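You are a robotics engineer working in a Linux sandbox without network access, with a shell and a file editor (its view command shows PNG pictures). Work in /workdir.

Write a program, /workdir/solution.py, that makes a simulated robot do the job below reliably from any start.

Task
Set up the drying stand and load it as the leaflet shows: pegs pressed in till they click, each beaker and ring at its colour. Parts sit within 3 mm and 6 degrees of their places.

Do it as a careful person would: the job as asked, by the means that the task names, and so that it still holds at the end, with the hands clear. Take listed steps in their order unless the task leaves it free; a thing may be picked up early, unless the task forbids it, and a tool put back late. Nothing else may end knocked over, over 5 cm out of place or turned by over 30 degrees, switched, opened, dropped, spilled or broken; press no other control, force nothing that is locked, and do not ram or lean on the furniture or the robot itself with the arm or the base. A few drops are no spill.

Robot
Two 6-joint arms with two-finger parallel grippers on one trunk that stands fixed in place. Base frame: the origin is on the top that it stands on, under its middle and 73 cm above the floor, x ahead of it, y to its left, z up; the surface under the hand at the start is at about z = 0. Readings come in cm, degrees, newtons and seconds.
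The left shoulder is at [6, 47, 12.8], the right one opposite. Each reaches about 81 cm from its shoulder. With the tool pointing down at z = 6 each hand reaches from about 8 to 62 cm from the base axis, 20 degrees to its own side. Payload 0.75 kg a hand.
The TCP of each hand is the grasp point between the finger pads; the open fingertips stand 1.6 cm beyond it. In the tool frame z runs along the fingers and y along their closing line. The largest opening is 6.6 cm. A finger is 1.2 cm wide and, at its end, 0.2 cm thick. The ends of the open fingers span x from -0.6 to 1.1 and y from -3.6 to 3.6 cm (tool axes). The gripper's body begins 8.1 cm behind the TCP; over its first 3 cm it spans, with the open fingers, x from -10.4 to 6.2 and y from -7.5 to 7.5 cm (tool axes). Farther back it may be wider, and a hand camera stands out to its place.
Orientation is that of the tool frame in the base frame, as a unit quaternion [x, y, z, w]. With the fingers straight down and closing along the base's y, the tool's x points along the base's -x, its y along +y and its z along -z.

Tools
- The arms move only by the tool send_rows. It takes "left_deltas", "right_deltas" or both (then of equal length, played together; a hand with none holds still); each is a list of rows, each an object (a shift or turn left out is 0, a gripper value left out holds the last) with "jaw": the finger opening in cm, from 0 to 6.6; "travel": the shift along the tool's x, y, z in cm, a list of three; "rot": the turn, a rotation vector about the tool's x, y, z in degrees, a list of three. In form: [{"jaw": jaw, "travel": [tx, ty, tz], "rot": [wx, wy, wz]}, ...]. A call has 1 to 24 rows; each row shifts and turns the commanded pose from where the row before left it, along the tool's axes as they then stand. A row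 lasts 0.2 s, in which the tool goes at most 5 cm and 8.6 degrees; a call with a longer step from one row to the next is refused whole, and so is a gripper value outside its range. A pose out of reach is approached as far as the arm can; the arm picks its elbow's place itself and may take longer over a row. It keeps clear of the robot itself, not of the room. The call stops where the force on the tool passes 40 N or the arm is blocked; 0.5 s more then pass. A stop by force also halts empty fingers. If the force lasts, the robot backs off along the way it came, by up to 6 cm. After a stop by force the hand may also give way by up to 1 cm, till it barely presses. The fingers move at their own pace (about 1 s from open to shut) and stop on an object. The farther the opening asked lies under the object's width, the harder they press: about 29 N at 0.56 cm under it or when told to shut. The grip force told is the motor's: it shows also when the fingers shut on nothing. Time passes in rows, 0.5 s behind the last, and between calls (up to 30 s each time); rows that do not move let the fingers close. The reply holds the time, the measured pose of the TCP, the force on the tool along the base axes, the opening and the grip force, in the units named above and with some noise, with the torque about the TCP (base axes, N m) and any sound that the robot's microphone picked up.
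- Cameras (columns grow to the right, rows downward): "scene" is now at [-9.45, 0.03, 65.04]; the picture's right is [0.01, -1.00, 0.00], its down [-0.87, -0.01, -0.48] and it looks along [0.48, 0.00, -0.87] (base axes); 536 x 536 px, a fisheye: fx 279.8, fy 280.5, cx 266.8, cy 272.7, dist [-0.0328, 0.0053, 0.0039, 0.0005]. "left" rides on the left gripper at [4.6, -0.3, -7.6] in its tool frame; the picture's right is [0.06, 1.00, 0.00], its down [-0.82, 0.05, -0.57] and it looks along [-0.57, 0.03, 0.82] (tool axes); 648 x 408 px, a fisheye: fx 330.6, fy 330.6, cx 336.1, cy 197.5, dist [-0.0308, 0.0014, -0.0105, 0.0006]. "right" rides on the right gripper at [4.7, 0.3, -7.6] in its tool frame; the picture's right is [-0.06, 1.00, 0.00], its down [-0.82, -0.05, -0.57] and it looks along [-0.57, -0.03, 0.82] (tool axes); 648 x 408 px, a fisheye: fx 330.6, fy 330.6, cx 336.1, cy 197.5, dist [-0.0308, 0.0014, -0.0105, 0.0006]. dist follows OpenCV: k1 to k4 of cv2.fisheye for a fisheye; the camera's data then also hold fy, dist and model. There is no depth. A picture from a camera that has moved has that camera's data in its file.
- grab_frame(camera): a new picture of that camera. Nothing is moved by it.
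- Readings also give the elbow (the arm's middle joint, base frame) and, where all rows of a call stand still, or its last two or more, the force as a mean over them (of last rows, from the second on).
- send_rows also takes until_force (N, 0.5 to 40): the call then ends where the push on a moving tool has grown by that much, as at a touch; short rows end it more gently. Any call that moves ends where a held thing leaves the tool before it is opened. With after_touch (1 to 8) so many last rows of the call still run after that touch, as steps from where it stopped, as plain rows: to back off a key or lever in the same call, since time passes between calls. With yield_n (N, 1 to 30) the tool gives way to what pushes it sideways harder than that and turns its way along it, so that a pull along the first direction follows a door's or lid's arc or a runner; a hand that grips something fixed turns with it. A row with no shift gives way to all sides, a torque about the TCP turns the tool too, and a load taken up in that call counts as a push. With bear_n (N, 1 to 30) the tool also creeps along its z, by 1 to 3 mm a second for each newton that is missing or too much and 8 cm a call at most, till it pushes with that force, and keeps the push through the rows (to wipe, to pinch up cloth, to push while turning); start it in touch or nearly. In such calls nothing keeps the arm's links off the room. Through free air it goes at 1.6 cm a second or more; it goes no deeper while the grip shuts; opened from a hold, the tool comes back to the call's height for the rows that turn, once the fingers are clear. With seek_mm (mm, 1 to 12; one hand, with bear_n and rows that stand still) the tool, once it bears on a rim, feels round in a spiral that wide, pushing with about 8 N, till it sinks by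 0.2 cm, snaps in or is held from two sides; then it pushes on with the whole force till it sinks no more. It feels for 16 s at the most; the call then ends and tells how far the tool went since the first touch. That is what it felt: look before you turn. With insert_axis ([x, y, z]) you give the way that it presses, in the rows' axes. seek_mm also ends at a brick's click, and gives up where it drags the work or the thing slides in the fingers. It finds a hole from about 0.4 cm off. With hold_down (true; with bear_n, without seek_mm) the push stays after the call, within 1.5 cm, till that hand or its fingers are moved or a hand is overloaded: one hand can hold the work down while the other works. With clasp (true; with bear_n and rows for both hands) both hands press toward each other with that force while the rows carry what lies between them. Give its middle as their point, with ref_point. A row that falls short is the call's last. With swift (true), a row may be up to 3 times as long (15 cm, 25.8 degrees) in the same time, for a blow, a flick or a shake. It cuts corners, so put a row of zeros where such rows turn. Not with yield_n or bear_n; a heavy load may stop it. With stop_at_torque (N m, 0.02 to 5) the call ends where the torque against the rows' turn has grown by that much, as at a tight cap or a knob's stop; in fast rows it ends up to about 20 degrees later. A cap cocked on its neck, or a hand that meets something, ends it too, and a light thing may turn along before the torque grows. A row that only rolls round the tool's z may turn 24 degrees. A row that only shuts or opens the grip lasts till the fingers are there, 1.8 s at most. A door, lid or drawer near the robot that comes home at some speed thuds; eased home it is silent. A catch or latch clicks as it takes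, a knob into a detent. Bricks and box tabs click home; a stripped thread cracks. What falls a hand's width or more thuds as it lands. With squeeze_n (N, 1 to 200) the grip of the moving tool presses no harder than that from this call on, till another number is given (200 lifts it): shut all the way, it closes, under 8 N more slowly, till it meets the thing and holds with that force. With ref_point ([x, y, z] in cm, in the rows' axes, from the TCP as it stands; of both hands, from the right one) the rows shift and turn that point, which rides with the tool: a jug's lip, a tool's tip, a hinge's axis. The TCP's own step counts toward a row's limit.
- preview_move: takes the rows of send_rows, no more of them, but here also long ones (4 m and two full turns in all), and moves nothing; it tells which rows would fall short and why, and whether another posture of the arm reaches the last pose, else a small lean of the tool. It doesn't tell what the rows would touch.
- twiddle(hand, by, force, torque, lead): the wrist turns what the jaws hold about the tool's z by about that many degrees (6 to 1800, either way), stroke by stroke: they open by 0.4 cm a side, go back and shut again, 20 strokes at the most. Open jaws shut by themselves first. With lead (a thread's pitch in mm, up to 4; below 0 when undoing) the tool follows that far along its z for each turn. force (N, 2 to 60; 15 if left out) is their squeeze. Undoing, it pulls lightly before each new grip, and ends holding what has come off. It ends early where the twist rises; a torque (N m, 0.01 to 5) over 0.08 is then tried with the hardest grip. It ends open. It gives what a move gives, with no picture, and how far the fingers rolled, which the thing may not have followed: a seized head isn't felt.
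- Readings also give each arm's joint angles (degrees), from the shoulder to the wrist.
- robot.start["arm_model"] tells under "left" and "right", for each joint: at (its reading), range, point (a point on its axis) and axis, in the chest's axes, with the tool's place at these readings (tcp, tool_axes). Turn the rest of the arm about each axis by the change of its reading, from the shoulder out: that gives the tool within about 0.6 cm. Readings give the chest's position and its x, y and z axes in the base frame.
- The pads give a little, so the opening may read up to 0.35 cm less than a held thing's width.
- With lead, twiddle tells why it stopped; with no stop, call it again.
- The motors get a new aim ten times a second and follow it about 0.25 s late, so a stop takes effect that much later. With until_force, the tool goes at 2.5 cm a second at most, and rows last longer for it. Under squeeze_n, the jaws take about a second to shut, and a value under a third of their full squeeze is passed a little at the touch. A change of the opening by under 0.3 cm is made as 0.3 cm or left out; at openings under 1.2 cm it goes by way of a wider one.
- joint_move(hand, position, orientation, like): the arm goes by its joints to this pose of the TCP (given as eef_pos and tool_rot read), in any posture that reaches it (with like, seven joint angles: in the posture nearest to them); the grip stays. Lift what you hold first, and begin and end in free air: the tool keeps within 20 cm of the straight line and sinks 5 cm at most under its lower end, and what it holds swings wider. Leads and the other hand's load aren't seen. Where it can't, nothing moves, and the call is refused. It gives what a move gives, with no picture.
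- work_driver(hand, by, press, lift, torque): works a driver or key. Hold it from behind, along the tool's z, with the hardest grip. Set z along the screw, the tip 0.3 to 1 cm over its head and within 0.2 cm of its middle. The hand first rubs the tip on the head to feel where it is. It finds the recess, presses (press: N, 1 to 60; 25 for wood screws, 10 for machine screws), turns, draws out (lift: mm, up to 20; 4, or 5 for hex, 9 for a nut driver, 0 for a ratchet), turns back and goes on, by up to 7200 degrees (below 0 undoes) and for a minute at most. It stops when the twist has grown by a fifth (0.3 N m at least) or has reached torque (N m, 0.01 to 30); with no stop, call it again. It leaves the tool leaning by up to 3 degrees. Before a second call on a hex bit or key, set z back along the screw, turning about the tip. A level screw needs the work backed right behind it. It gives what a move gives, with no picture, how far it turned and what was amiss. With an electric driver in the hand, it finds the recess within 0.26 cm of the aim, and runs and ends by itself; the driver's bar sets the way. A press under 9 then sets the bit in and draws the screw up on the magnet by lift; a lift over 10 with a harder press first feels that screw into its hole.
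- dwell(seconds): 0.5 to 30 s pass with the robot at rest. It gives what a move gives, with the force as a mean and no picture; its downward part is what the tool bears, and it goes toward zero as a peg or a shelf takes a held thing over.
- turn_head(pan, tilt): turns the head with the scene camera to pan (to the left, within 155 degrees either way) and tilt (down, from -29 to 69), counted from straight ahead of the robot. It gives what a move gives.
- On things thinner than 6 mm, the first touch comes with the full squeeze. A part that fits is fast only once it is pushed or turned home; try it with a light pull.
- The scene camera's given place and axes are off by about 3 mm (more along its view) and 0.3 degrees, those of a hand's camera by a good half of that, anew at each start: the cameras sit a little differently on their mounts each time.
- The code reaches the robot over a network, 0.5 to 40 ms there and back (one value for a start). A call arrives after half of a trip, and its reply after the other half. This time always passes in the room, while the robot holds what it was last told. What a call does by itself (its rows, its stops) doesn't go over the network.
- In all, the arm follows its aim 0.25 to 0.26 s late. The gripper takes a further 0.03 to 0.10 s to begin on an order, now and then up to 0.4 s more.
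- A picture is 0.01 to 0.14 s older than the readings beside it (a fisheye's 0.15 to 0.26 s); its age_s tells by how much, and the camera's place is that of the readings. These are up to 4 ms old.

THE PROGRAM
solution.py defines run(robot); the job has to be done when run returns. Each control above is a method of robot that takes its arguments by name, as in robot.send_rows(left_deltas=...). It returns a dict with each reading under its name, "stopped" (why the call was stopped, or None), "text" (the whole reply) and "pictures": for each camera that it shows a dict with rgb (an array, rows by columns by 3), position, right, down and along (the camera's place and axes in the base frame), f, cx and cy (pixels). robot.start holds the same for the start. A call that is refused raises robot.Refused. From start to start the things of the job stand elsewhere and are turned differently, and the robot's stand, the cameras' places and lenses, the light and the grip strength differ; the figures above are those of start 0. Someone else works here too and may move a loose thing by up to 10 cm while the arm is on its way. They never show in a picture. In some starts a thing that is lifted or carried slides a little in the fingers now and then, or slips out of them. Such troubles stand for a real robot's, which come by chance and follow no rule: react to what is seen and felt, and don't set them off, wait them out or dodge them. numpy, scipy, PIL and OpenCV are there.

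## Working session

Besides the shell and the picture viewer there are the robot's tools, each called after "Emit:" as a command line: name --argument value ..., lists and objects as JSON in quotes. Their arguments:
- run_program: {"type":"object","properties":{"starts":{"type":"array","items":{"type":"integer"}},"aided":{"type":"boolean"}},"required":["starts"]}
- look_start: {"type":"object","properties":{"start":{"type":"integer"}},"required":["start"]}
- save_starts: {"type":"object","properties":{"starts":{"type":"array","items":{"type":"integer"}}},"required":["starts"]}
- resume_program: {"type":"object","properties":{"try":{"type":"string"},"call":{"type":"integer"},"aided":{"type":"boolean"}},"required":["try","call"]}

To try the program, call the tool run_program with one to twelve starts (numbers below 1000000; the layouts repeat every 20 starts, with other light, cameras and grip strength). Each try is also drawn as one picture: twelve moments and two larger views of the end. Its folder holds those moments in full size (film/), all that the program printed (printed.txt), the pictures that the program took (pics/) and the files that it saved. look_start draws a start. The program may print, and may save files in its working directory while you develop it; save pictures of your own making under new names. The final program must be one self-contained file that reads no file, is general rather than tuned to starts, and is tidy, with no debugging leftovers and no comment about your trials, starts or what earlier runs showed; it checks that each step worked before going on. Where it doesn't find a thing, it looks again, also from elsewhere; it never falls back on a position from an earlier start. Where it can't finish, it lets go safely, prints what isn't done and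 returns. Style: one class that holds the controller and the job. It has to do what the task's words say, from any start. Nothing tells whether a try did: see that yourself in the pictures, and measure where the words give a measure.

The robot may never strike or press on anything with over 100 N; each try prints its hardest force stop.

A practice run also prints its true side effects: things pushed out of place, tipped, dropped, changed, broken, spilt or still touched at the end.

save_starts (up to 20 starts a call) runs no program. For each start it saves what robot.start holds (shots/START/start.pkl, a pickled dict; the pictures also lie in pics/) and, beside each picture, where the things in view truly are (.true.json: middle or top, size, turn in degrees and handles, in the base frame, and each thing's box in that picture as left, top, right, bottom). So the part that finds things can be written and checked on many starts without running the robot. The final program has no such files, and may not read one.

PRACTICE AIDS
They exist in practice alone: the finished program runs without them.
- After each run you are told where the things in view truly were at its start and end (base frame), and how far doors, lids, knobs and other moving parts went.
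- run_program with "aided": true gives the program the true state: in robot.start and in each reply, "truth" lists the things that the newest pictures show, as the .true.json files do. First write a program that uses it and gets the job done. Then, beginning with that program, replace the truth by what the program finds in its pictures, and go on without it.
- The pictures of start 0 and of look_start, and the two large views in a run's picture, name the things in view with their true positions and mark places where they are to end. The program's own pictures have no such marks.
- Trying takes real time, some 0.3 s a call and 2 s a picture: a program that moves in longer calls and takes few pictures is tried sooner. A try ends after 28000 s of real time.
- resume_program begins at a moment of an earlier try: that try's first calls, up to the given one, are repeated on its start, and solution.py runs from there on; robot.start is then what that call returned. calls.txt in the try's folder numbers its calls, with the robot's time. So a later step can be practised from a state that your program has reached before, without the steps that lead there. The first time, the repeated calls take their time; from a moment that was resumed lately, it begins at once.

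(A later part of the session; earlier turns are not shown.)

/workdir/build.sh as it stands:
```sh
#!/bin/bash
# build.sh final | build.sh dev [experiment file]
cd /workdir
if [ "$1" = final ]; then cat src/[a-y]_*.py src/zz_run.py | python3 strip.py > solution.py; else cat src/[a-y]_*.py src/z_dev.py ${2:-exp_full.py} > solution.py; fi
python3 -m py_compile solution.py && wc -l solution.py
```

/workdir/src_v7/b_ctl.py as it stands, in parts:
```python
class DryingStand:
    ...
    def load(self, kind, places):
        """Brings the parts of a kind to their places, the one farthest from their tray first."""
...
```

```bash
cd /workdir && sed -n 1000,1380p solution.py
```

```text
            self.beaker_tray.pose = fit.pose

    def study_stand(self, hand):
        """Looks at the empty stand from several sides, and learns from that how the arm truly stands."""
        arm, sightings, misfits = self.arms[hand], [], []
        for along, distance, swing, tilt in CALIBRATION_VIEWS:
            margin = 5 if len(sightings) < 2 else 3
            goal = self.viewpoint(hand, carry(self.stand.pose, np.array([along, 0, SLAB_TOP]))[0], distance, swing, tilt, margin)
            if goal is None:
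                continue
            self.travel(hand, goal, margin=margin)
            view = self.look(hand)
            poses = pose_grid(self.stand.pose[:3, 3], 9, 0.5, heading(self.stand.pose) + np.radians(np.arange(-20, 21, 2.5)))
            fit = self.measure(view, self.stand, (2, 2, 2, 0.1, 0.1, 0.1), poses, 1, WIDE)
            if fit.share < 0.65 or fit.count < 80:
                continue
            if len(sightings) >= 2 and apart(fit.pose, self.stand.pose) > 2:
                return False
            sightings.append(SimpleNamespace(q=view.q, read=view.read, information=fit.information,
                                             stand=np.linalg.inv(view.pose) @ fit.pose))
            misfits = calibrate(arm, sightings, self.stand.pose)
            view.pose = true_camera(arm, view.q, view.read)
            self.balance(view)
        return np.sum(np.less(misfits, 6)) >= 5

    def calibrate_arm(self, hand):
        """Studies the stand till that has gone well while the stand stayed where it was."""
        for _ in range(4):
            self.make_room(hand)
            studied = self.study_stand(hand)
            self.park(hand)
            fit = self.measure(self.look('scene'), self.stand, ON_LEVEL, reaches=(4, 2, 2))
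            if studied and fit.share > 0.65 and apart(fit.pose, self.stand.pose) < 0.3:
                return
            self.arms[hand].errors = np.zeros(len(ERROR_SPREAD))
            self.survey()
        raise RuntimeError(f'the {hand} arm could not be calibrated')

    # ------------------------------------------------------------ planning

    def stances(self, hand, part, grasp, seat, holds):
        """For each way to hold a part, the best tool pose that has it at a seat, and the cost of that pose."""
        arm, held = self.arms[hand], bool(self.holder(part))
        spins = pose(turn=np.outer(np.radians(np.arange(0, 360, 10)), UP))
        tools = seat @ spins @ np.linalg.inv(holds)[:, None]
        costs = 0
        for goals in (raised(tools, grasp.entry + 2), tools @ pose(RETREAT), tools):
            q, reached = solve_joints(arm, goals)
            costs = costs + (strain(arm, q, reached, 8 * held) + np.maximum(1 - q[..., 2] / np.radians(55), 0) * 2) * 0.67
        costs += np.abs(q[..., 3]) + 0.2 * np.abs(q[..., 5])
        able = np.isfinite(costs)
        if able.any():
            shape = gripper_points(grasp.opening)
            shape = np.vstack([shape, shape[::3] + RETREAT / 2, shape[1::3] + RETREAT])
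            tips, body = (self.clearance(carry(tools[able], shape[which]), ignore=part, skim=5)
                          for which in (shape[:, 2] > -1.5, shape[:, 2] <= -1.5))
            clear = np.minimum(tips + grasp.graze, body) > (0.1 if held else 0.45)
            costs[able] += np.where(clear, 4 * np.maximum(1.5 - np.minimum(tips, body), 0) ** 2, np.inf)
        best = np.arange(len(holds)), costs.argmin(1)
        return tools[best], costs[best]

    def plan(self, part, start, seat):
        """The best hand, grasp and tool pose to take a part with at one pose so as to bring it to another."""
        plans = [SimpleNamespace(cost=np.inf)]
        for rank, grasp in enumerate(grasps_for(part.kind, start)):
            holds = np.linalg.inv(pose(grasp.height * UP) @ leaning(np.array(grasp.tilts)) @ pose(-PAD - grasp.depth * UP))
            for hand in HANDS:
                tools, costs = self.stances(hand, part, grasp, start, holds)
                able = np.isfinite(costs)
                if able.any():
                    costs[able] += self.stances(hand, part, grasp, seat, holds[able])[1]
                    costs += rank / 2 + np.abs(np.abs(grasp.tilts) - grasp.tilts[0]) / 20
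                    plans += [SimpleNamespace(hand=hand, grasp=grasp, tool=T, cost=cost) for T, cost in zip(tools, costs)]
        return min(plans, key=lambda plan: plan.cost)

    def free_spots(self, part, near):
        """Upright poses on the bare table with room all round, the nearest to a point first."""
        spots = box(np.arange(12, 45, 3), np.arange(-30, 31, 3), [0])
        spots = spots[self.clearance(spots[:, None] + 0.3 * UP, ignore=part, skim=100) > 5.5]
        return pose(spots[np.argsort(np.linalg.norm(spots - near, axis=1))])

    def route(self, part):
        """The plan for a part's next move, and the pose to set it down at, unless that move takes it to its seat.

        A lying peg is first stood in the brush cup. Other stopovers, on the table, let a part change hands or turn."""
        end, stopover = self.seat(part), None
        if fallen(part.pose) and 'peg' in part.kind:
            end = stopover = self.stand.pose @ pose((*CUP, SLAB_TOP + CUP_HEIGHT))
        plan = self.plan(part, part.pose, end)
        routes = [(plan.cost, plan, stopover)]
        if plan.cost > 6:
            free = self.free_spots(part, np.array([22, 0, 0]))[:16:2]
            spots = list(raised(free, -part.profile[0, 1]))
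            if fallen(part.pose):
                spots += [spot @ pose(turn=yaw * UP) @ lying(part) for spot in free[::4] for yaw in np.arange(6) * np.pi / 3]
            for spot in spots:
                plan = self.plan(part, part.pose, spot)
                if plan.cost + 3 < routes[0][0]:
                    routes.append((plan.cost + 3 + self.plan(part, spot, end).cost, plan, spot))
        return min(routes, key=lambda route: route[0])[1:]

    # ------------------------------------------------------------ handling

    def seat(self, part):
        return self.stand.pose @ part.place

    def misfit(self, part):
        """How far a part is from its seat, as a share of what it is to be kept within."""
        miss = np.linalg.inv(self.seat(part)) @ part.pose
        return max(np.hypot(*miss[:2, 3]) / part.grasp.slack, abs(miss[2, 3]) / 0.45, lean(miss) / 3.5)

    def accept(self, part, leeway):
        """Counts a part as done if it sits in its place. A peg is from then on a piece of the stand."""
        part.done = not self.holder(part) and self.misfit(part) < leeway and (part.clicked or 'peg' not in part.kind)
        if part.done and 'peg' in part.kind:
            part.pose = self.seat(part)
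            self.stand.pieces += [(tone, carry(part.place, points)) for tone, points in part.pieces if tone != PLAIN]
        return part.done

    def pick(self, part, plan):
        """Grips a part as planned. If it can't be made out from near by, it is sought before the next attempt."""
        hand, arm, grasp = plan.hand, self.arms[plan.hand], plan.grasp
        part.grasp = grasp
        self.make_room(hand)
        before, confirmed, part.confirmed = part.pose, part.confirmed, False
        self.travel(hand, solve_joints(arm, plan.tool @ pose(RETREAT))[0], jaw=grasp.opening)
        if not self.sight(self.look(hand), part) and not confirmed:
            part.confirmed = self.find(part) and apart(part.pose, before) < 1
            raise RuntimeError(f'the {part.name} was not where it had been')
        tool, point = part.pose @ np.linalg.inv(before) @ plan.tool, PAD + UP
        if max(apart(part.pose, before), apart(tool @ pose(RETREAT), plan.tool @ pose(RETREAT)) - 0.5) > 1:
            raise RuntimeError(f'the {part.name} has shifted')
        self.glide(hand, tool @ pose(-UP))
        if self.creep(hand, point, carry(tool, point)[0], tool[:3, 2])[0] > 0.4:
            raise RuntimeError(f'the fingers met something beside the {part.name}')
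        self.grip(hand, 0, grasp.squeeze)
        if abs(self.opening(hand) - grasp.width) > 0.55:
            raise RuntimeError(f'the fingers missed the {part.name}')
        arm.load, arm.hold, arm.floor, arm.doubts = part, np.linalg.inv(self.tool(hand)) @ part.pose, part.pose[2, 3], 0

    def aim(self, hand, seat):
        """The tool pose that has the held part at a seat, with the least turn."""
        arm = self.arms[hand]
        spin = np.linalg.inv(seat) @ self.tool(hand) @ arm.hold
        return seat @ pose(turn=heading(spin) * UP) @ np.linalg.inv(arm.hold)

    def carry_over(self, hand, seat):
        """Lifts the held part and brings it over a seat."""
        arm = self.arms[hand]
        part, height = arm.load, arm.load.grasp.entry + 2
        rise = arm.floor + height - part.pose[2, 3]
        if rise > 0.5:
            self.glide(hand, raised(self.tool(hand), rise), 0.3)
        self.check_hold(hand, self.look(hand))
        tools, costs = self.stances(hand, part, part.grasp, seat, arm.hold[None])
        if not np.isfinite(costs[0]):
            self.set_aside(hand)
            raise RuntimeError(f'the {part.name} lay badly in the fingers')
        self.travel(hand, solve_joints(arm, raised(tools[0], height))[0])
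        arm.floor = seat[2, 3]

    def line_up(self, hand):
        """Measures the held part and the stand in one picture. Gives the part's seat.

        If the stand can't be made out from there, it is looked at from above before the next attempt."""
        part, before, view = self.arms[hand].load, self.stand.pose, self.look(hand)
        self.check_hold(hand, view)
        lost = self.sight(view, self.stand) is False and not self.stand.confirmed
        if lost and not self.search(view, self.stand, before[:3, 3]):
            view = self.inspect(hand, before[:3, 3] + 8 * UP)
            self.stand.confirmed = bool(view and self.sight(view, self.stand))
            raise RuntimeError('the stand could not be made out')
        if apart(self.seat(part), before @ part.place) > 1:
            raise RuntimeError('the stand has shifted')
        return self.seat(part)

    def lower(self, hand, seat, height):
        """Lowers the held part to a height over a seat. Gives how far short and how far aside it ends."""
        arm = self.arms[hand]
        foot = arm.load.profile[0, 1] * UP
        return self.creep(hand, carry(arm.hold, foot)[0], carry(raised(seat, height), foot)[0])

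    def press(self, hand):
        """Pushes the held peg down, harder and harder till it has clicked, and steers it upright meanwhile.

        For the push, each joint is led by just what it yields under it, so that the peg isn't forced sideways."""
        arm, part = self.arms[hand], self.arms[hand].load
        goal, point, ending = self.aim(hand, self.seat(part)), carry(arm.hold, part.grasp.height * UP)[0], 0
        for _ in range(26):
            tool, points, axes = true_chain(arm, self.joints(hand))
            miss = np.r_[(carry(goal, point) - carry(tool, point))[0, :2], 0, twist(goal @ np.linalg.inv(tool))[3:]]
            hard = self.pressure(hand) > PRESS_LIMIT
            ending += bool(ending or hard or part.clicked)
            off, force = np.linalg.norm(miss * [1, 1, 1, 2, 2, 0]), np.linalg.norm(self.now[f'{hand}_ft_force'])
            if off > 1 or ending > 8 or (ending > 1 and (off < 0.1 or force > PRESS_LIMIT)):
                break
            J = jacobian(carry(tool, point)[0], points, axes)
            push = PRESS_STEP * (ending <= 1 and not hard)
            self.send(hand, [arm.command + np.linalg.solve(J, 0.6 * miss) - push * J[2] / STIFFNESS], steady=True)

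    def release(self, hand):
        """Opens the fingers and draws back to where the hand camera sees what they held."""
        arm = self.arms[hand]
        self.relax(hand)
        self.grip(hand, arm.load.grasp.opening)
        arm.load = None
        self.glide(hand, self.tool(hand) @ pose(RETREAT))

    def thread(self, hand, seat):
        """Lowers a beaker or ring over its peg onto the slab, anew if it lands beside its place."""
        part = self.arms[hand].load
        for attempt in range(3):
            self.glide(hand, raised(self.aim(hand, seat), 2), 0.3)
            seat = seat if attempt else self.line_up(hand)
            gap, aside = self.lower(hand, seat, 0.1)
            if aside < 0.8 * part.grasp.slack:
                break
        return gap < 0.25

    def enter(self, hand, seat):
        """Lowers a peg's pin into its hole, or the brush into its cup; the brush feels about for the mouth."""
        part = self.arms[hand].load
        self.lower(hand, seat, part.grasp.entry + 0.35)
        seat = self.line_up(hand)
        if 'peg' in part.kind:
            return self.lower(hand, seat, part.grasp.guided)[0] < 0.25
        ahead = unit(self.tool(hand)[:3, 2] * [1, 1, 0])
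        for away, left in MOUTH_OFFSETS:
            aimed = pose(away * ahead + left * np.cross(UP, ahead)) @ seat
            if self.lower(hand, aimed, part.grasp.guided)[0] < 0.25:
                self.glide(hand, raised(self.tool(hand), (seat - part.pose)[2, 3] + 0.3), 0.2)
                return True
            self.glide(hand, raised(self.tool(hand), 1), 0.3)
        return False

    def insert(self, hand):
        """Brings the held part over its place on the stand and lowers it there; a peg till its pin is in the hole."""
        part = self.arms[hand].load
        self.carry_over(hand, self.seat(part))
        seat = self.line_up(hand)
        self.glide(hand, raised(self.aim(hand, seat), part.grasp.entry + 1), 0.3)
        lowered = self.thread(hand, seat) if part.kind in ('beaker', 'ring') else self.enter(hand, seat)
        self.stand.confirmed = False
        if not lowered:
            raise RuntimeError(f'the {part.name} did not go into its place')

    def put(self, hand):
        """Puts the held part into its place, lets go and measures where it sits."""
        part = self.arms[hand].load
        if 'peg' not in part.kind or apart(part.pose, self.seat(part)) > 0.85:
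            self.insert(hand)
        if 'peg' in part.kind:
            self.press(hand)
        self.release(hand)
        view = self.look(hand)
        self.sight(view, self.stand)
        if part.clicked or part.kind == 'brush':
            part.pose = self.seat(part)
        seen = self.sight(view, part)
        if not seen and not part.clicked:
            self.find(part)

    def set_down(self, hand, spot):
        """Sets the held part down at a stopover."""
        self.carry_over(hand, spot)
        self.check_hold(hand, self.look(hand))
        self.glide(hand, raised(self.aim(hand, spot), 2.5), 0.3)
        self.lower(hand, spot, 0.1)
        self.release(hand)

    def set_aside(self, hand):
        """Lays the held part down on a free spot, whichever way it lies in the fingers."""
        part = self.arms[hand].load
        for spot in self.free_spots(part, part.pose[:3, 3] * [1, 1, 0]):
            tool = self.tool(hand)
            points = np.vstack([carry(part.pose, body_points(part)), carry(tool, gripper_points(part.grasp.opening))])
            tool = pose(spot[:3, 3] - np.r_[part.pose[:2, 3], points[:, 2].min() - 0.2]) @ tool
            q, reached = solve_joints(self.arms[hand], raised(tool, 3))
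            if reached and self.clearance(carry(tool, gripper_points(part.grasp.opening)), skim=5) > 0.5:
                self.travel(hand, q)
                self.glide(hand, tool)
                break
        self.release(hand)

    def recover(self):
        """After a setback: frees the hands, and seeks a part that has slipped out of one."""
        for hand, arm in self.arms.items():
            part = arm.load
            if part:
                self.send(hand, [], rest=5)
                if self.opening(hand) < part.grasp.width - 0.8:
                    arm.load = None
                    self.find(part)
            elif self.clearance(carry(self.tool(hand), gripper_points(self.opening(hand)))) < 0.8:
                self.grip(hand, min(self.opening(hand) + 2.5, FULL_OPENING))
                self.glide(hand, self.tool(hand) @ pose(RETREAT))

    # ------------------------------------------------------------ the job

    def advance(self, part):
        """Takes a part one move nearer to its place."""
        if not self.holder(part):
            plan, part.stopover = self.route(part)
            if not np.isfinite(plan.cost):
                self.find(part)
                raise RuntimeError(f'no hand can take the {part.name} as it lies')
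            self.pick(part, plan)
        if part.stopover is None:
            self.put(self.holder(part))
        else:
            self.set_down(self.holder(part), part.stopover)

    def bring(self, part):
        """Works at a part till it sits in its place; the margin on what the task allows shrinks with each attempt."""
        self.work = part
        for attempt in range(14):
            try:
                self.recover()
                if part.pose is None:
                    break
                if self.accept(part, min(1 + attempt / 10, 1.6)):
                    return
                self.advance(part)
            except (RuntimeError, self.robot.Refused) as setback:
                print(f'Setback: {setback}')
        raise RuntimeError(f'the {part.name} could not be brought to its place')

    def load(self, kind, places):
        """Brings the parts of a kind to their places, the one farthest from their tray first."""
        parts = [part for part in self.parts if part.kind == kind]
        places = {colour: pose((x, y, SLAB_TOP + PEG_LIFT * ('peg' in kind))) for colour, (x, y) in places.items()}
        middle = np.mean([part.pose[:3, 3] for part in parts], 0)
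        self.inspect(nearer_hand(middle), middle + 2 * UP)
        for colour in sorted(places, key=lambda colour: -apart(self.stand.pose @ places[colour], parts[0].pose)):
            fitting = [part for part in parts if part.place is None and part.name in (kind, f'{colour} {kind}')]
            if len(fitting) > 1:
                fitting.sort(key=lambda part: self.plan(part, part.pose, self.stand.pose @ places[colour]).cost)
            fitting[0].place = places[colour]
            self.bring(fitting[0])

    def review(self):
        """Looks over the loaded stand, and puts right what has left its place."""
        for _ in range(3):
            middle = self.stand.pose[:3, 3]
            self.inspect(nearer_hand(middle), middle + 4 * UP)
            astray = [part for part in self.parts if not part.done]
            if not astray:
                break
            for part in astray:
                self.bring(part)

    def stand_clear(self):
        """Lays down what is still held, and takes both hands away."""
        for hand, arm in self.arms.items():
            try:
                if arm.load and not arm.load.clicked:
                    self.set_aside(hand)
                elif arm.load:
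                    self.release(hand)
                self.park(hand)
            except (RuntimeError, self.robot.Refused) as setback:
                print(f'The {hand} hand could not stand clear: {setback}')

    def run(self):
        try:
            self.survey()
            for hand in HANDS:
                self.calibrate_arm(hand)
            for kind, places in STEPS:
                self.load(kind, places)
            self.review()
        except (RuntimeError, self.robot.Refused) as reason:
            print(f'Giving up: {reason}')
        self.stand_clear()
        undone = [part.name for part in self.parts if not part.done]
        print(f'Not in its place: {", ".join(undone)}' if undone else 'The drying stand is set up and loaded.')


def run(robot):
    DryingStand(robot).run()
```

```bash
cd /workdir && grep -n "Setback\|PICK\|SETBACK\|in the way\|made out\|left the tool" runs/022_start79/dbg.txt | head -60; python3 -m pyflakes solution.py 2>&1 | head; awk 'length>125' solution.py | wc -l; awk 'length>130' solution.py | wc -l
```

```text
73:PICK long peg right 0 0.0
122:PICK long peg right 20 1.1
183:PICK long peg right 10 0.6
246:PICK short peg right 10 0.7
295:PICK short peg right 0 0.1
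346:PICK short peg right 0 0.1
406:PICK pink beaker left 10 0.1
417:[302] stopped in row 7 (left hand): the held thing left the tool; the commanded pose is now the measured one ['stopped in row 7 (left hand): the held thing left the tool; the commanded pose is now the measured one']
418:Setback: stopped in row 7 (left hand): the held thing left the tool; the commanded pose is now the measured one
428:PICK pink beaker left 10 0.1
467:PICK yellow beaker left 10 0.5
505:PICK blue beaker left 10 0.3
547:PICK pink ring left 0 0.6
587:PICK yellow ring left 0 1.0
631:PICK blue ring left 0 1.0
673:PICK brush right 40 4.6
708:Setback: the stand could not be made out
727:Setback: something is in the way of the right hand
python3.13: No module named pyflakes
1
0
```

```bash
cd /workdir && sed -n 673,800p runs/022_start79/dbg.txt | cut -c1-170
```

```text
PICK brush right 40 4.6
[484 right]
   sight brush 1.00 35 [ 0.23  0.27  0.13 -0.16 -0.08  0.  ]
   glide [-3.49 -2.28 -0.26] [5.2, 10.0, -2.2]
   creep 11.7 [-3.57 -1.17  1.02] [5.2, 10.0, -2.2] 0.0
   creep 10.2 [-1.08  0.39 -0.32] [6.2, 8.7, -2.8] 0.0
   creep 9.2 [-0.49  0.34 -0.28] [7.0, 8.8, -2.6] 0.0
   creep 7.3 [-0.22 -0.67  0.56] [4.7, 8.9, -1.6] 0.0
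   creep 4.9 [ 0.58 -0.68  0.56] [5.8, 8.9, -2.6] 0.0
   creep 2.5 [ 0.46  0.19 -0.17] [5.4, 9.7, -3.2] 0.0
   creep -0.5 [ 0.83  0.65 -0.55] [6.2, 8.6, -4.1] 0.0
   gripped 1.15 32.8
   (state 492 )
   glide [ 1.55  2.87 -0.27] [0.7, -0.6, -5.6]
[494 right]
   hold brush 0.99 75 [ 0.56 -0.77  0.59  0.2  -0.24 -0.  ] 1.15
[497 right]
   hold brush 0.97 68 [ 0.35  0.33 -0.55  0.41 -0.16 -0.  ] 1.15
   glide [-1.13 -1.24 -2.74] [2.4, 2.4, 5.3]
   creep 9.2 [-1.13 -1.28  0.  ] [2.4, 2.4, 5.3] 0.0
   creep 5.4 [-0.57  0.18  0.  ] [4.0, 3.5, 4.1] 0.4
   creep 3.0 [-1.08  0.84  0.  ] [4.1, 3.1, 3.9] 0.0
   creep 3.0 [-0.22  0.08  0.  ] [3.3, 1.2, 4.0] 0.0
   creep 0.3 [-0.54 -0.35  0.  ] [2.5, 2.9, 4.3] 1.2
[503 right]
   hold brush 1.00 52 [ 0.46  0.03  0.18  0.01 -0.21 -0.  ] 1.15
   sight stand 0.39 11 [-0.35  0.34  0.03  0.   -0.08  0.83]
   search stand 0.00 0 None
[505 right]
   sight stand 0.79 66 [-0.14 -0.38 -0.04  0.   -0.   -0.1 ]
   sight pink beaker 1.00 53 [-0.02 -0.87  0.12  0.44  0.81  0.  ]
   sight yellow beaker 0.93 62 [-0.53 -0.18  0.2   0.12  0.26 -0.  ]
   sight yellow ring 0.83 19 [ 1.06  0.29  0.02 -0.27 -0.2   0.  ]
   sight blue ring 1.00 27 [ 0.66  0.6  -0.87  0.04  0.05 -0.  ]
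   sight stand 0.77 64 [ 0.04  0.01 -0.04  0.   -0.   -0.02]
Setback: the stand could not be made out
   (state 506 )
   (state 506 )
[507 right]
   hold brush 0.80 52 [ 10.8   -0.41 -12.4   -0.62 -11.88  -0.02] 1.15
[509 right]
   hold brush 0.93 51 [-1.11 -0.02  0.66 -0.04 -0.72  0.  ] 1.15
   sight stand 0.72 33 [ 0.2   0.3  -0.   -0.    0.    0.08]
   glide [-1.56 -3.26 -0.28] [-11.9, -20.5, -5.7]
   creep 6.7 [-1.98 -3.88  0.  ] [-11.9, -20.5, -5.7] 0.0
   creep -12.3 [ 0.5  -0.14  0.  ] [14.8, 27.6, 1.5] 0.0
[512 right]
   hold brush 1.00 29 [-0.68  0.31 -0.    0.15  0.14  0.  ] 1.15
   sight stand 0.67 40 [-6.49  1.14 -0.22  0.01  0.02  0.18]
   creep 1.5 [-5.32 -1.2   0.  ] [14.8, 27.6, 1.5] 0.0
   creep 1.4 [-0.47 -1.4   0.  ] [14.7, 26.7, 2.3] 0.0
   creep 0.4 [ 0.25 -0.52  0.  ] [15.8, 27.1, 1.8] 0.0
   glide [ -1.98  -1.12 -18.53] [12.3, 22.0, 6.9]
   glide [ -5.47  -2.33 -17.46] [-3.8, -8.8, 12.2]
Setback: something is in the way of the right hand
   (state 518 )
   (state 518 )
   glide [ 3.28  2.86 25.53] [-12.2, -21.1, -2.9]
   glide [ 1.31 -1.86 11.16] [-3.2, -5.7, -5.3]
[521 right]
   hold brush 0.91 48 [-2.1  -0.48  0.17 -0.25  0.1   0.  ] 1.12
[523 right]
   hold brush 1.00 53 [-1.01  0.04  0.26 -0.2   0.82 -0.  ] 1.12
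   sight stand 0.52 26 [ 5.37  3.96  0.76  0.04 -0.08  0.19]
   glide [ 0.35 -1.27  0.06] [15.2, 25.5, 2.5]
   creep 6.4 [ 0.29 -1.72  0.  ] [15.2, 25.5, 2.5] 0.0
   creep 5.2 [-0.3  -0.82  0.  ] [15.0, 25.6, 2.7] 0.0
   creep 3.8 [ 0.23 -0.13  0.  ] [12.0, 20.4, 1.7] 0.0
   creep 2.1 [-0.33 -0.02  0.  ] [13.5, 22.9, 3.0] 0.0
   creep -1.6 [0.03 0.39 0.  ] [14.8, 25.0, 2.4] 0.0
[529 right]
   hold brush 1.00 41 [-0.76  0.07  0.    0.27  0.9  -0.  ] 1.1
   sight stand 0.60 33 [ 5.35 -0.68  0.73  0.01 -0.08 -0.19]
   creep 11.0 [5.93 2.   0.  ] [14.8, 25.0, 2.4] 0.0
   creep 14.8 [2.39 2.25 0.  ] [-5.2, -8.7, -4.1] 0.0
   creep 24.0 [ 0.25 -0.6   0.  ] [-11.5, -17.9, -4.4] 0.0
   creep 24.5 [-0.49 -1.16  0.  ] [1.5, 3.7, 3.3] 0.0
   creep 21.8 [-0.25 -1.43  0.  ] [3.9, 7.6, 4.1] 0.5
   creep 17.9 [-1.63  0.47  0.  ] [6.7, 10.9, 3.8] 0.5
   creep 16.0 [-1.24  0.37  0.  ] [6.3, 8.8, 3.4] 0.5
   creep 13.3 [-0.24  0.32  0.  ] [7.3, 13.7, 3.7] 0.5
   creep 9.3 [ 0.51 -0.08  0.  ] [8.4, 13.6, 2.8] 0.5
   creep 7.0 [ 0.63 -0.31  0.  ] [5.1, 8.8, 2.6] 0.0
   creep 2.5 [ 0.78 -0.16  0.  ] [8.8, 13.6, 3.5] 0.0
   creep -0.1 [1.02 0.1  0.  ] [1.5, 2.6, -0.3] 0.0
   glide [ -3.05  -2.23 -13.26] [6.9, 12.1, 7.1]
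   glide [ -3.95  -1.74 -12.15] [2.5, 3.1, 7.7]
   before read [ 5.11  2.05 14.92] lean [-1.31 -2.21] e [ 0.2   0.7   0.25  0.01  0.2  -0.25] [2.5, 3.1, 7.7]
   glide [ 3.88  0.46 16.07] [11.4, 18.8, 0.9]
   glide [1.19 0.26 2.07] [7.0, 12.2, -1.0]
[547 right]
   sight stand 0.65 32 [-0.3   0.03  0.85  0.04 -0.11  0.02]
   PLACED brush None False [0. 0. 0.] lean 0.3
[550 left]
   sight stand 0.94 115 [ 1.48 -0.36 -0.87  0.03 -0.05  0.01]
   sight yellow beaker 0.93 37 [-0.75 -0.2  -0.12 -0.1   0.56  0.  ]
   sight blue beaker 0.93 56 [-1.14 -0.1  -0.6  -0.24 -0.05  0.  ]
   sight yellow ring 0.94 29 [ 0.24 -0.47  0.05  0.02 -0.09 -0.  ]
   sight blue ring 0.80 28 [-0.05 -0.46 -0.16 -0.15  0.12 -0.  ]
   search brush 0.28 8 (array([42.83,  3.65,  2.48]), np.float64(61.172090442259694))
[552 left]
   sight stand 1.00 56 [-0.7  -0.34 -0.19  0.    0.01  0.23]
   sight yellow beaker 1.00 67 [-0.25 -1.2  -0.92 -0.21  0.44  0.  ]
   sight blue beaker 0.99 76 [ 0.96  0.8  -1.02  0.12  0.04 -0.  ]
   sight brush 1.00 20 [ 0.26  0.95  0.17 -0.14  0.12  0.  ]
[554 left]
   sight stand 0.91 118 [ 0.07  0.14 -0.16  0.02  0.12 -0.22]
   sight pink beaker 1.00 66 [-0.25  0.26  0.66 -0.36  0.84 -0.  ]
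   sight yellow beaker 1.00 71 [-0.67  0.36 -0.51  0.36  0.65  0.  ]
   sight blue beaker 0.73 52 [-1.31  0.85 -0.62  0.28 -0.    0.  ]
   sight pink ring 0.91 21 [ 0.26  0.11  0.04  0.04 -0.21  0.  ]
   sight yellow ring 0.82 36 [ 0.28 -0.42  0.51 -0.02  0.04  0.  ]
   sight blue ring 0.89 31 [ 0.52 -0.33 -0.86  0.02 -0.05  0.  ]
   REVIEW long peg [-0.  0.  0.] lean 0.3
   REVIEW long peg [-0.  0.  0.] lean 0.3
   REVIEW long peg [-0.  0.  0.] lean 0.3
   REVIEW short peg [0. 0. 0.] lean 0.3
   REVIEW short peg [ 0. -0.  0.] lean 0.3
   REVIEW short peg [ 0. -0.  0.] lean 0.3
   REVIEW pink beaker [-0.09  1.15  1.09] lean 0.3
   REVIEW yellow beaker [ 0.09 -0.67  0.52] lean 0.4
   REVIEW blue beaker [ 0.26 -0.81 -0.64] lean 0.3
   REVIEW pink ring [0.31 1.24 2.06] lean 0.6
   REVIEW yellow ring [-0.46 -1.57  0.84] lean 1.1
   REVIEW blue ring [-0.23  0.77 -0.1 ] lean 1.8
   REVIEW brush [0.26 0.95 0.17] lean 0.1
The drying stand is set up and loaded.
The try took 980 s, cpu 53 s
```

```bash
cd /workdir && cat src/z_dev.py | head -80; cat exp_full.py; cat t50.py; ls runs/022_start79 | head -50; ls runs/022_start79/pics | tail -30
```

```text
class Logged:
    def __init__(s, robot):
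        import pickle
        s._r = robot; s.start = robot.start; s.Refused = robot.Refused
        s._f = open('log.pkl', 'wb'); s._n = 0; s.truth = robot.start.get('truth')
        s._put('start', {}, robot.start)
    def _put(s, name, kw, r):
        import pickle
        d = {k: v for k, v in r.items() if k != 'pictures'}
        d['pictures'] = {c: {k: v for k, v in p.items() if k != 'rgb'} for c, p in r.get('pictures', {}).items()}
        pickle.dump((s._n, name, kw, d), s._f); s._f.flush()
    def __getattr__(s, name):
        f = getattr(s._r, name)
        def call(**kw):
            r = f(**kw); s._n += 1
            s._put(name, kw, r)
            if r.get('truth'): s.truth = r['truth']
            if name == 'grab_frame': print(f'[{s._n} {kw["camera"]}]')
            else:
                extra = [l for l in r['text'].split('\n') if not l.startswith(('time', 'left', 'right', 'chest', 'head', 'stops so far'))]
                if extra or r['stopped']: print(f'[{s._n}]', r['stopped'], extra)
            return r
        return call


def _instrument(job, robot):
    import pickle
    out = open('fits.pkl', 'wb'); plain = job.measure
    def measure(view, thing, *a, **k):
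        fit = plain(view, thing, *a, **k)
        state = {i: (None if t.pose is None else t.pose.copy()) for i, t in enumerate(job.supports + job.parts)}
        index = [i for i, t in enumerate(job.supports + job.parts) if t is thing][0]
        loads = {h: [i for i, t in enumerate(job.supports + job.parts) if t is arm.load] for h, arm in job.arms.items()}
        pickle.dump(dict(call=view.call, view={k_: v for k_, v in vars(view).items() if k_ not in ('image', 'maps', 'blind')}, blind=np.packbits(view.blind),
                         gains=job.gains[view.camera], index=index, state=state, loads=loads, fit=vars(fit), spread=a[0] if a else None), out); out.flush()
        return fit
    job.measure = measure; plain_look = job.look
    def look(camera):
        view = plain_look(camera); view.call = robot._n
        return view
    job.look = look
    for name in ('advance', 'put'):
        def wrap(*a, _f=getattr(job, name), **k):
            _save(job, robot)
            return _f(*a, **k)
        setattr(job, name, wrap)


def _save(job, robot):
    import pickle
    state = {k: v for k, v in vars(job).items() if k not in ('robot', 'now') and not callable(v)}
    pickle.dump(state, open(f'state_{robot._n}.pkl', 'wb'))
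    print('   (state', robot._n, ')')


def _restore(job, path):
    import pickle
    vars(job).update(pickle.load(open(path, 'rb')))


def run(robot):
    np.set_printoptions(precision=2, suppress=True, linewidth=190)
    import builtins, time
    dbg = open('dbg.txt', 'w')
    def both(*a, **k):
        builtins.print(*a, **k, file=dbg, flush=True)
        if str(a[0]).startswith(('Setback', 'Giving', 'Not in', 'The ')): builtins.print(*a)
    globals()['print'] = both
    robot = Logged(robot)
    job = DryingStand(robot)
    _instrument(job, robot)
    began = time.time()
    EXPERIMENT(job, robot)
    print('The try took %.0f s, cpu %.0f s' % (time.time() - began, time.process_time()))


def EXPERIMENT(job, robot):
    job.run()
from dv import *
import fake
def state(run,call):
    job=S.DryingStand(fake.Fake(0))
    vars(job).update(pickle.load(open(f'runs/{run}/state_{call}.pkl','rb')))
    return job
if __name__=='__main__':
    job=state(sys.argv[1],int(sys.argv[2])); part=job.work
    t=time.time(); plan,stop=job.route(part)
    print(plan.hand,plan.cost,180-S.lean(np.linalg.inv(part.pose)@plan.tool),None if stop is None else stop[:3,3],time.time()-t)
    if stop is not None:
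        part.pose=stop; plan,stop=job.route(part)
        print(plan.hand,plan.cost,180-S.lean(np.linalg.inv(part.pose)@plan.tool),None if stop is None else stop[:3,3],time.time()-t)
calls.txt
dbg.txt
film
film.png
fits.pkl
log.pkl
pics
printed.txt
solution.py
state_133.pkl
state_146.pkl
state_179.pkl
state_186.pkl
state_214.pkl
state_225.pkl
state_251.pkl
state_260.pkl
state_293.pkl
state_301.pkl
state_305.pkl
state_314.pkl
state_333.pkl
state_342.pkl
state_360.pkl
state_368.pkl
state_388.pkl
state_396.pkl
state_417.pkl
state_424.pkl
state_450.pkl
state_457.pkl
state_482.pkl
state_492.pkl
state_506.pkl
state_51.pkl
state_518.pkl
state_59.pkl
state_86.pkl
state_97.pkl
529_right.json
529_right.png
539_right.json
539_right.png
542_right.json
542_right.png
548_right.json
548_right.png
550_right.json
550_right.png
552_right.json
552_right.png
554_right.json
554_right.png
558_right.json
558_right.png
567_right.json
567_right.png
569_right.json
569_right.png
575_right.json
575_right.png
594_right.json
594_right.png
597_left.json
597_left.png
599_left.json
599_left.png
601_left.json
601_left.png
```

```bash
cd /workdir && ./build.sh dev >/dev/null && cat > t60.py <<'E'
import pickle,sys,numpy as np
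np.set_printoptions(precision=1,suppress=True,linewidth=200)
f=open(f'runs/{sys.argv[1]}/log.pkl','rb'); a,b=int(sys.argv[2]),int(sys.argv[3]); h=sys.argv[4]
while True:
    try: n,name,kw,d=pickle.load(f)
    except EOFError: break
    if a<=n<=b:
        tr=[t for t in d.get('truth') or [] if 'brush' in t.get('name','')]
        print(n,name[:5],np.array(d[h+'_eef_pos']),np.array(d[h+'_joint angles']),np.array(d[h+'_ft_force']),[ (t.get('middle') or t.get('top')) for t in tr][:1])
E
python3 t60.py 022_start79 494 548 right
```

```text
Traceback (most recent call last):
  File "/workdir/t60.py", line 9, in <module>
    print(n,name[:5],np.array(d[h+'_eef_pos']),np.array(d[h+'_joint angles']),np.array(d[h+'_ft_force']),[ (t.get('middle') or t.get('top')) for t in tr][:1])
                              ~^^^^^^^^^^^^^^
KeyError: 'right_eef_pos'
```

```bash
cd /workdir && sed -i "s/    if a<=n<=b:/    if a<=n<=b and h+'_eef_pos' in d:/" t60.py && python3 t60.py 022_start79 494 548 right
```

```text
495 send_ [37.7  2.8 14.6] [ 52.1  31.    0.   66.   19.1  58.3 -13. ] [ -8.5 -12.2  -1.9] [None]
496 send_ [40.7  7.5 12.7] [ 51.4  39.9   0.   57.5  26.5  51.2 -43.1] [-12.6 -13.9  -1.2] [None]
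498 send_ [40.8  7.6 12.2] [ 51.4  40.4   0.   57.5  26.4  50.5 -43.6] [2.4 2.4 5.3] [None]
499 send_ [40.8  7.4 11.9] [ 51.4  40.4   0.   58.2  26.4  50.2 -43.8] [4.  3.5 4.1] [None]
500 send_ [40.8  7.4 11.6] [ 51.4  40.4   0.   58.6  26.4  49.8 -44. ] [4.1 3.1 3.9] [None]
501 send_ [40.7  7.5 11.6] [ 51.4  40.4   0.   58.6  26.4  49.6 -44. ] [3.3 1.2 4. ] [None]
502 send_ [40.8  7.5 11.4] [ 51.4  40.4   0.   59.2  26.7  48.8 -44.4] [2.5 2.9 4.3] [None]
504 send_ [27.9 -1.8 23.9] [64.3 24.7  0.  53.5 -0.2 93.5 -0.4] [ 0.9  0.1 -6.4] [None]
506 send_ [27.9 -1.8 23.9] [64.3 24.7  0.  53.5 -0.2 93.5 -0.4] [ 1.1  1.4 -6.3] [None]
508 send_ [41.4  7.4 14.2] [ 60.7  51.2   0.   29.1 -12.6  75.6  28.3] [-10.7 -19.6  -3.6] [None]
510 send_ [41.5  8.  13.1] [ 60.7  53.6   0.   26.5 -12.   75.9  28.3] [-11.9 -20.5  -5.7] [None]
511 send_ [41.3  7.8 11.2] [ 60.7  53.3   0.   30.3 -12.   73.9  28.7] [14.8 27.6  1.5] [None]
513 send_ [40.9  7.7 11.2] [ 61.   52.    0.   33.  -12.1  72.6  29.5] [14.7 26.7  2.3] [None]
514 send_ [40.8  7.7 11.1] [ 61.1  51.5   0.   34.2 -12.2  72.   29.6] [15.8 27.1  1.8] [None]
515 send_ [41.   7.8 10.8] [ 61.1  50.    0.   37.9 -12.9  68.2  30.3] [12.3 22.   6.9] [None]
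516 send_ [41.3  7.9 10.7] [ 60.8  50.    0.   38.3 -12.9  67.   31. ] [-3.8 -8.8 12.2] [None]
517 send_ [41.4  7.9 10.7] [ 60.8  50.2   0.   37.9 -12.8  67.3  31.1] [ 2.6  5.6 12.4] [None]
518 send_ [41.4  7.9 10.7] [ 60.8  50.2   0.   37.9 -12.8  67.2  31.1] [ 3.4  4.6 11.5] [None]
519 send_ [41.   7.6 11.6] [ 60.9  53.4   0.   29.4 -12.   75.3  29.4] [-12.2 -21.1  -2.9] [None]
520 send_ [41.2  8.1 13. ] [ 60.9  53.9   0.   26.2 -11.9  76.1  29. ] [-3.2 -5.7 -5.3] [None]
522 send_ [40.7  8.  13.8] [59.7 49.1  0.  33.7 -6.6 71.6 16.6] [15.4 25.9  3.7] [None]
524 send_ [40.8  7.9 13.1] [59.6 47.   0.  39.5 -6.9 66.7 17.2] [15.2 25.5  2.5] [None]
525 send_ [40.8  7.8 12.9] [59.5 46.8  0.  40.1 -6.9 66.4 17.2] [15.  25.6  2.7] [None]
526 send_ [40.8  7.7 12.8] [59.5 46.3  0.  41.3 -6.9 65.5 17.2] [12.  20.4  1.7] [None]
527 send_ [40.8  7.7 12.6] [59.5 46.3  0.  41.8 -6.9 65.  17.2] [13.5 22.9  3. ] [None]
528 send_ [40.8  7.7 12.2] [59.5 46.2  0.  42.4 -6.9 64.6 17.3] [14.8 25.   2.4] [None]
530 send_ [41.1  7.6 12.6] [59.2 46.3  0.  41.8 -6.9 64.7 17.3] [-5.2 -8.7 -4.1] [None]
531 send_ [41.3  7.8 13.6] [59.2 46.3  0.  40.2 -6.9 65.4 17.1] [-11.5 -17.9  -4.4] [None]
532 send_ [41.3  7.9 13.6] [59.1 46.3  0.  40.3 -6.9 65.1 17.1] [1.5 3.7 3.3] [None]
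533 send_ [41.3  7.9 13.3] [59.1 46.3  0.  40.7 -6.9 64.7 17.1] [3.9 7.6 4.1] [None]
534 send_ [41.5  7.7 13. ] [59.  46.2  0.  41.4 -6.9 64.2 17.1] [ 6.7 10.9  3.8] [None]
535 send_ [41.4  7.7 12.8] [59.  46.2  0.  41.8 -6.9 64.  17.2] [6.3 8.8 3.4] [None]
536 send_ [41.3  7.7 12.5] [59.1 46.2  0.  42.3 -6.9 63.5 17.3] [ 7.3 13.7  3.7] [None]
537 send_ [41.3  7.8 12.1] [59.1 46.2  0.  43.1 -7.  62.9 17.5] [ 8.4 13.6  2.8] [None]
538 send_ [41.3  7.8 11.9] [59.1 46.2  0.  43.6 -7.  62.3 17.6] [5.1 8.8 2.6] [None]
539 send_ [41.2  7.8 11.4] [59.1 46.2  0.  44.4 -7.  61.6 17.6] [ 8.8 13.6  3.5] [None]
540 send_ [41.2  7.8 11.2] [59.1 46.2  0.  44.9 -7.  61.2 17.6] [ 1.5  2.6 -0.3] [None]
541 send_ [41.5  8.  10.4] [59.  45.6  0.  48.  -7.5 56.8 18.3] [ 6.9 12.1  7.1] [None]
542 send_ [41.6  7.9 10.3] [58.8 45.6  0.  48.3 -7.1 56.5 18.3] [2.5 3.1 7.7] [None]
543 send_ [41.6  7.8 10.3] [58.8 45.6  0.  48.1 -7.  56.9 18.2] [10.6 17.3  8.2] [None]
544 send_ [41.6  7.9 10.2] [58.8 45.6  0.  48.3 -7.  56.5 18.2] [ 7.3 12.4  3.5] [None]
545 send_ [38.1  4.7 13. ] [60.2 34.6  0.  62.  -7.4 56.3 19.3] [11.4 18.8  0.9] [None]
546 send_ [38.4  4.8 14.4] [60.1 33.4  0.  62.  -8.1 55.8 20.1] [ 7.  12.2 -1. ] [None]
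548 send_ [ 24.1 -36.7  27.1] [ 28.2 -28.7   0.  109.    1.5  98.3  28.7] [6.5 3.7 4.8] [None]
```

```bash
cd /workdir && cat showfit.py | head -40; for r in runs/02[12]_start*; do awk -v r=$r '/^PICK/{p=$2} /hold/{h=1;next} /sight stand/{if(h&&p=="brush")print r,$0} {h=0}' $r/dbg.txt; done | cut -c6-100
```

```text
"""showfit.py RUN [calls...] : overlays of the logged fits"""
from dv import *
def readfits(run):
    out=[]
    with open(f'{run}/fits.pkl','rb') as f:
        while True:
            try: out.append(pickle.load(f))
            except EOFError: return out
import functools
@functools.cache
def picmap(run):
    files=sorted([f for f in glob.glob(f'{run}/pics/*.png') if not os.path.basename(f).startswith('000')],key=lambda f:int(os.path.basename(f).split('_')[0]))
    return dict(zip([n for n,name,kw,d in loadlog(run) if name=='grab_frame'],files))
def picfile(run,c): return picmap(run)[c]
def newjob(run):
    st=loadlog(run)[0][3]; return S.DryingStand(types.SimpleNamespace(start=st))
def restore(run,job,e):
    v=types.SimpleNamespace(**e['view']); f=picfile(run,e['call'])
    v.image=cv2.imread(f)[:,:,::-1]*e['gains'].astype(np.float32); v.maps={}; v.blind=np.unpackbits(e['blind'])[:v.image[...,0].size].reshape(v.image.shape[:2])>0
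    things=job.supports+job.parts
    for i,T in e['state'].items(): things[i].pose=T
    for h,l in e['loads'].items(): job.arms[h].load=things[l[0]] if l else None
    return v,things[e['index']]
def overlay(job,v,thing,T):
    back,hid=job.layers(v,thing); v.image=v.image.astype(np.float32); p,uv,n,o,s=S.match_outline(v,thing,T,back,hid,2)
    if len(p)<2: return []
    g=(abs(o)<1.5)&(s>.15)
    return [(uv[g],(0,255,0)),(uv[~g],(0,0,255))]
if __name__=='__main__':
    run=glob.glob('runs/'+sys.argv[1]+'*')[0]; calls=list(map(int,sys.argv[2:])); job=newjob(run); F=readfits(run); ims=[]
    for c in calls:
        items=[]; txt=[]
        for e in F:
            if e['call']==c:
                v,thing=restore(run,job,e)
                if e['fit']['pose'] is not None: items+=overlay(job,v,thing,e['fit']['pose'])
                txt.append('%s %.2f/%d'%(thing.name,e['fit']['share'],e['fit']['count']))
        if not txt:
            im=cv2.resize(cv2.imread(picfile(run,c)),None,fx=1.5,fy=1.5)
        else: im=draw(v,items,float(os.environ.get('SC',1.5)))
021_start61    sight stand 0.92 84 [ 1.68  0.3   1.38 -0.01  0.02  0.27]
021_start61    sight stand 0.92 78 [ 0.06  0.3  -0.33  0.1  -0.08  0.14]
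021_start62    sight stand 0.72 33 [-0.34  0.12 -0.04  0.01  0.02  0.13]
021_start62    sight stand 0.62 38 [-3.13  1.96 -0.57  0.03  0.07  0.13]
021_start63    sight stand 0.95 77 [ 0.21  0.5  -0.83  0.01 -0.11 -0.07]
021_start63    sight stand 0.92 73 [ 0.24  0.13  0.01 -0.07 -0.   -0.07]
021_start65    sight stand 0.96 88 [-0.2  -0.11  0.4   0.03 -0.1  -0.08]
021_start65    sight stand 0.96 78 [-0.11  0.07 -0.14  0.05 -0.02 -0.06]
021_start66    sight stand 0.88 21 [ 0.07  0.    0.01  0.    0.   -0.04]
021_start66    sight stand 0.84 27 [-0.37 -0.74 -0.16 -0.01  0.    0.02]
021_start68    sight stand 0.93 93 [ 0.11  0.14 -0.22 -0.06 -0.16 -0.06]
021_start68    sight stand 0.89 85 [-0.49 -0.01 -0.37  0.01 -0.02  0.  ]
021_start69    sight stand 1.00 24 [-0.78 -1.16 -0.21 -0.01  0.03 -0.15]
021_start69    sight stand 0.89 33 [ 0.08 -0.03  0.   -0.01  0.01 -0.05]
022_start70    sight stand 0.96 89 [-1.66  0.01 -1.01  0.15  0.04  0.14]
022_start70    sight stand 0.99 76 [ 0.72 -0.5   0.39  0.04  0.01 -0.04]
022_start71    sight stand 0.93 103 [ 0.33 -0.12 -0.08  0.01 -0.06 -0.01]
022_start71    sight stand 0.97 117 [ 0.12 -0.21 -0.54 -0.01  0.05 -0.02]
022_start72    sight stand 0.84 59 [-1.28 -0.71 -0.36  0.06  0.11 -0.02]
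022_start72    sight stand 0.85 66 [ 0.31 -0.   -0.6   0.05  0.06 -0.07]
022_start73    sight stand 0.92 88 [ 0.67 -0.33 -0.05 -0.16  0.24  0.27]
022_start73    sight stand 0.88 92 [-0.66 -0.38 -0.4  -0.13 -0.06 -0.02]
022_start74    sight stand 0.77 17 [-0.65 -1.65 -0.28 -0.01  0.04 -0.37]
022_start74    sight stand 0.65 22 [-0.33 -0.03 -0.03 -0.01  0.04 -0.17]
022_start75    sight stand 0.97 73 [-0.02  0.89  0.38 -0.01  0.    0.05]
022_start75    sight stand 0.97 77 [ 0.29  0.31 -0.39  0.06  0.08  0.02]
022_start76    sight stand 1.00 31 [-0.32 -0.65 -0.1  -0.04  0.03  0.28]
022_start76    sight stand 0.97 36 [-0.67  0.12 -0.04 -0.02  0.04  0.05]
022_start77    sight stand 1.00 34 [ 0.41 -0.74 -0.09 -0.03  0.03  0.31]
022_start77    sight stand 1.00 39 [ 0.24 -0.09  0.   -0.03  0.06  0.04]
022_start78    sight stand 1.00 37 [ 1.11 -1.74 -0.2  -0.03  0.03  0.2 ]
022_start78    sight stand 1.00 39 [-0.29 -1.13 -0.2  -0.02  0.03  0.05]
022_start79    sight stand 0.39 11 [-0.35  0.34  0.03  0.   -0.08  0.83]
022_start79    sight stand 0.72 33 [ 0.2   0.3  -0.   -0.    0.    0.08]
022_start79    sight stand 0.67 40 [-6.49  1.14 -0.22  0.01  0.02  0.18]
022_start79    sight stand 0.52 26 [ 5.37  3.96  0.76  0.04 -0.08  0.19]
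022_start79    sight stand 0.60 33 [ 5.35 -0.68  0.73  0.01 -0.08 -0.19]
022_start82    sight stand 0.83 39 [-1.65 -0.12 -0.13 -0.01  0.01  0.04]
022_start82    sight stand 0.76 35 [-2.78  2.55 -0.54  0.03  0.06  0.14]
022_start83    sight stand 0.91 72 [-0.16  0.4  -0.63 -0.04 -0.06 -0.11]
022_start83    sight stand 0.87 68 [ 0.18  0.15 -0.12  0.04  0.01  0.04]
```

```bash
cd /workdir && tail -8 showfit.py; grep -n -B3 "sight stand 0.76 35" runs/022_start82/dbg.txt | head; grep -n -B3 "sight stand 0.62 38" runs/021_start62/dbg.txt | head -3; SC=1.2 python3 showfit.py 022_start79 503 509 512 529
```

```text
                v,thing=restore(run,job,e)
                if e['fit']['pose'] is not None: items+=overlay(job,v,thing,e['fit']['pose'])
                txt.append('%s %.2f/%d'%(thing.name,e['fit']['share'],e['fit']['count']))
        if not txt:
            im=cv2.resize(cv2.imread(picfile(run,c)),None,fx=1.5,fy=1.5)
        else: im=draw(v,items,float(os.environ.get('SC',1.5)))
        cv2.putText(im,str(c)+' '+', '.join(txt)[:100],(5,im.shape[0]-8),0,.55,(0,255,255),2); ims.append(im)
    sheet(ims,int(os.environ.get('COLS',2)))
772-   creep -1.3 [0.47 0.24 0.  ] [12.8, 23.3, 2.3] 0.0
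773-[580 right]
774-   hold brush 1.00 39 [ 0.64  0.33 -0.14 -0.05 -0.19 -0.  ] 1.17
775:   sight stand 0.76 35 [-2.78  2.55 -0.54  0.03  0.06  0.14]
819-   creep -2.2 [-0.15 -0.02  0.  ] [12.0, 22.2, 3.2] 0.0
820-[620 right]
821-   hold brush 0.81 35 [ 0.52  0.23 -0.25  0.09 -0.25 -0.  ] 1.13
```

```bash
cd /workdir && grep -n "def sheet" -A6 dv.py
```

```text
22:def sheet(ims,cols,out='v/a.png'):
23-    H=max(i.shape[0] for i in ims); W=max(i.shape[1] for i in ims)
24-    ims=[cv2.copyMakeBorder(i,0,H-i.shape[0],0,W-i.shape[1],0) for i in ims]
25-    while len(ims)%cols: ims.append(ims[0]*0)
26-    cv2.imwrite(out,np.vstack([np.hstack(ims[i:i+cols]) for i in range(0,len(ims),cols)]))
```

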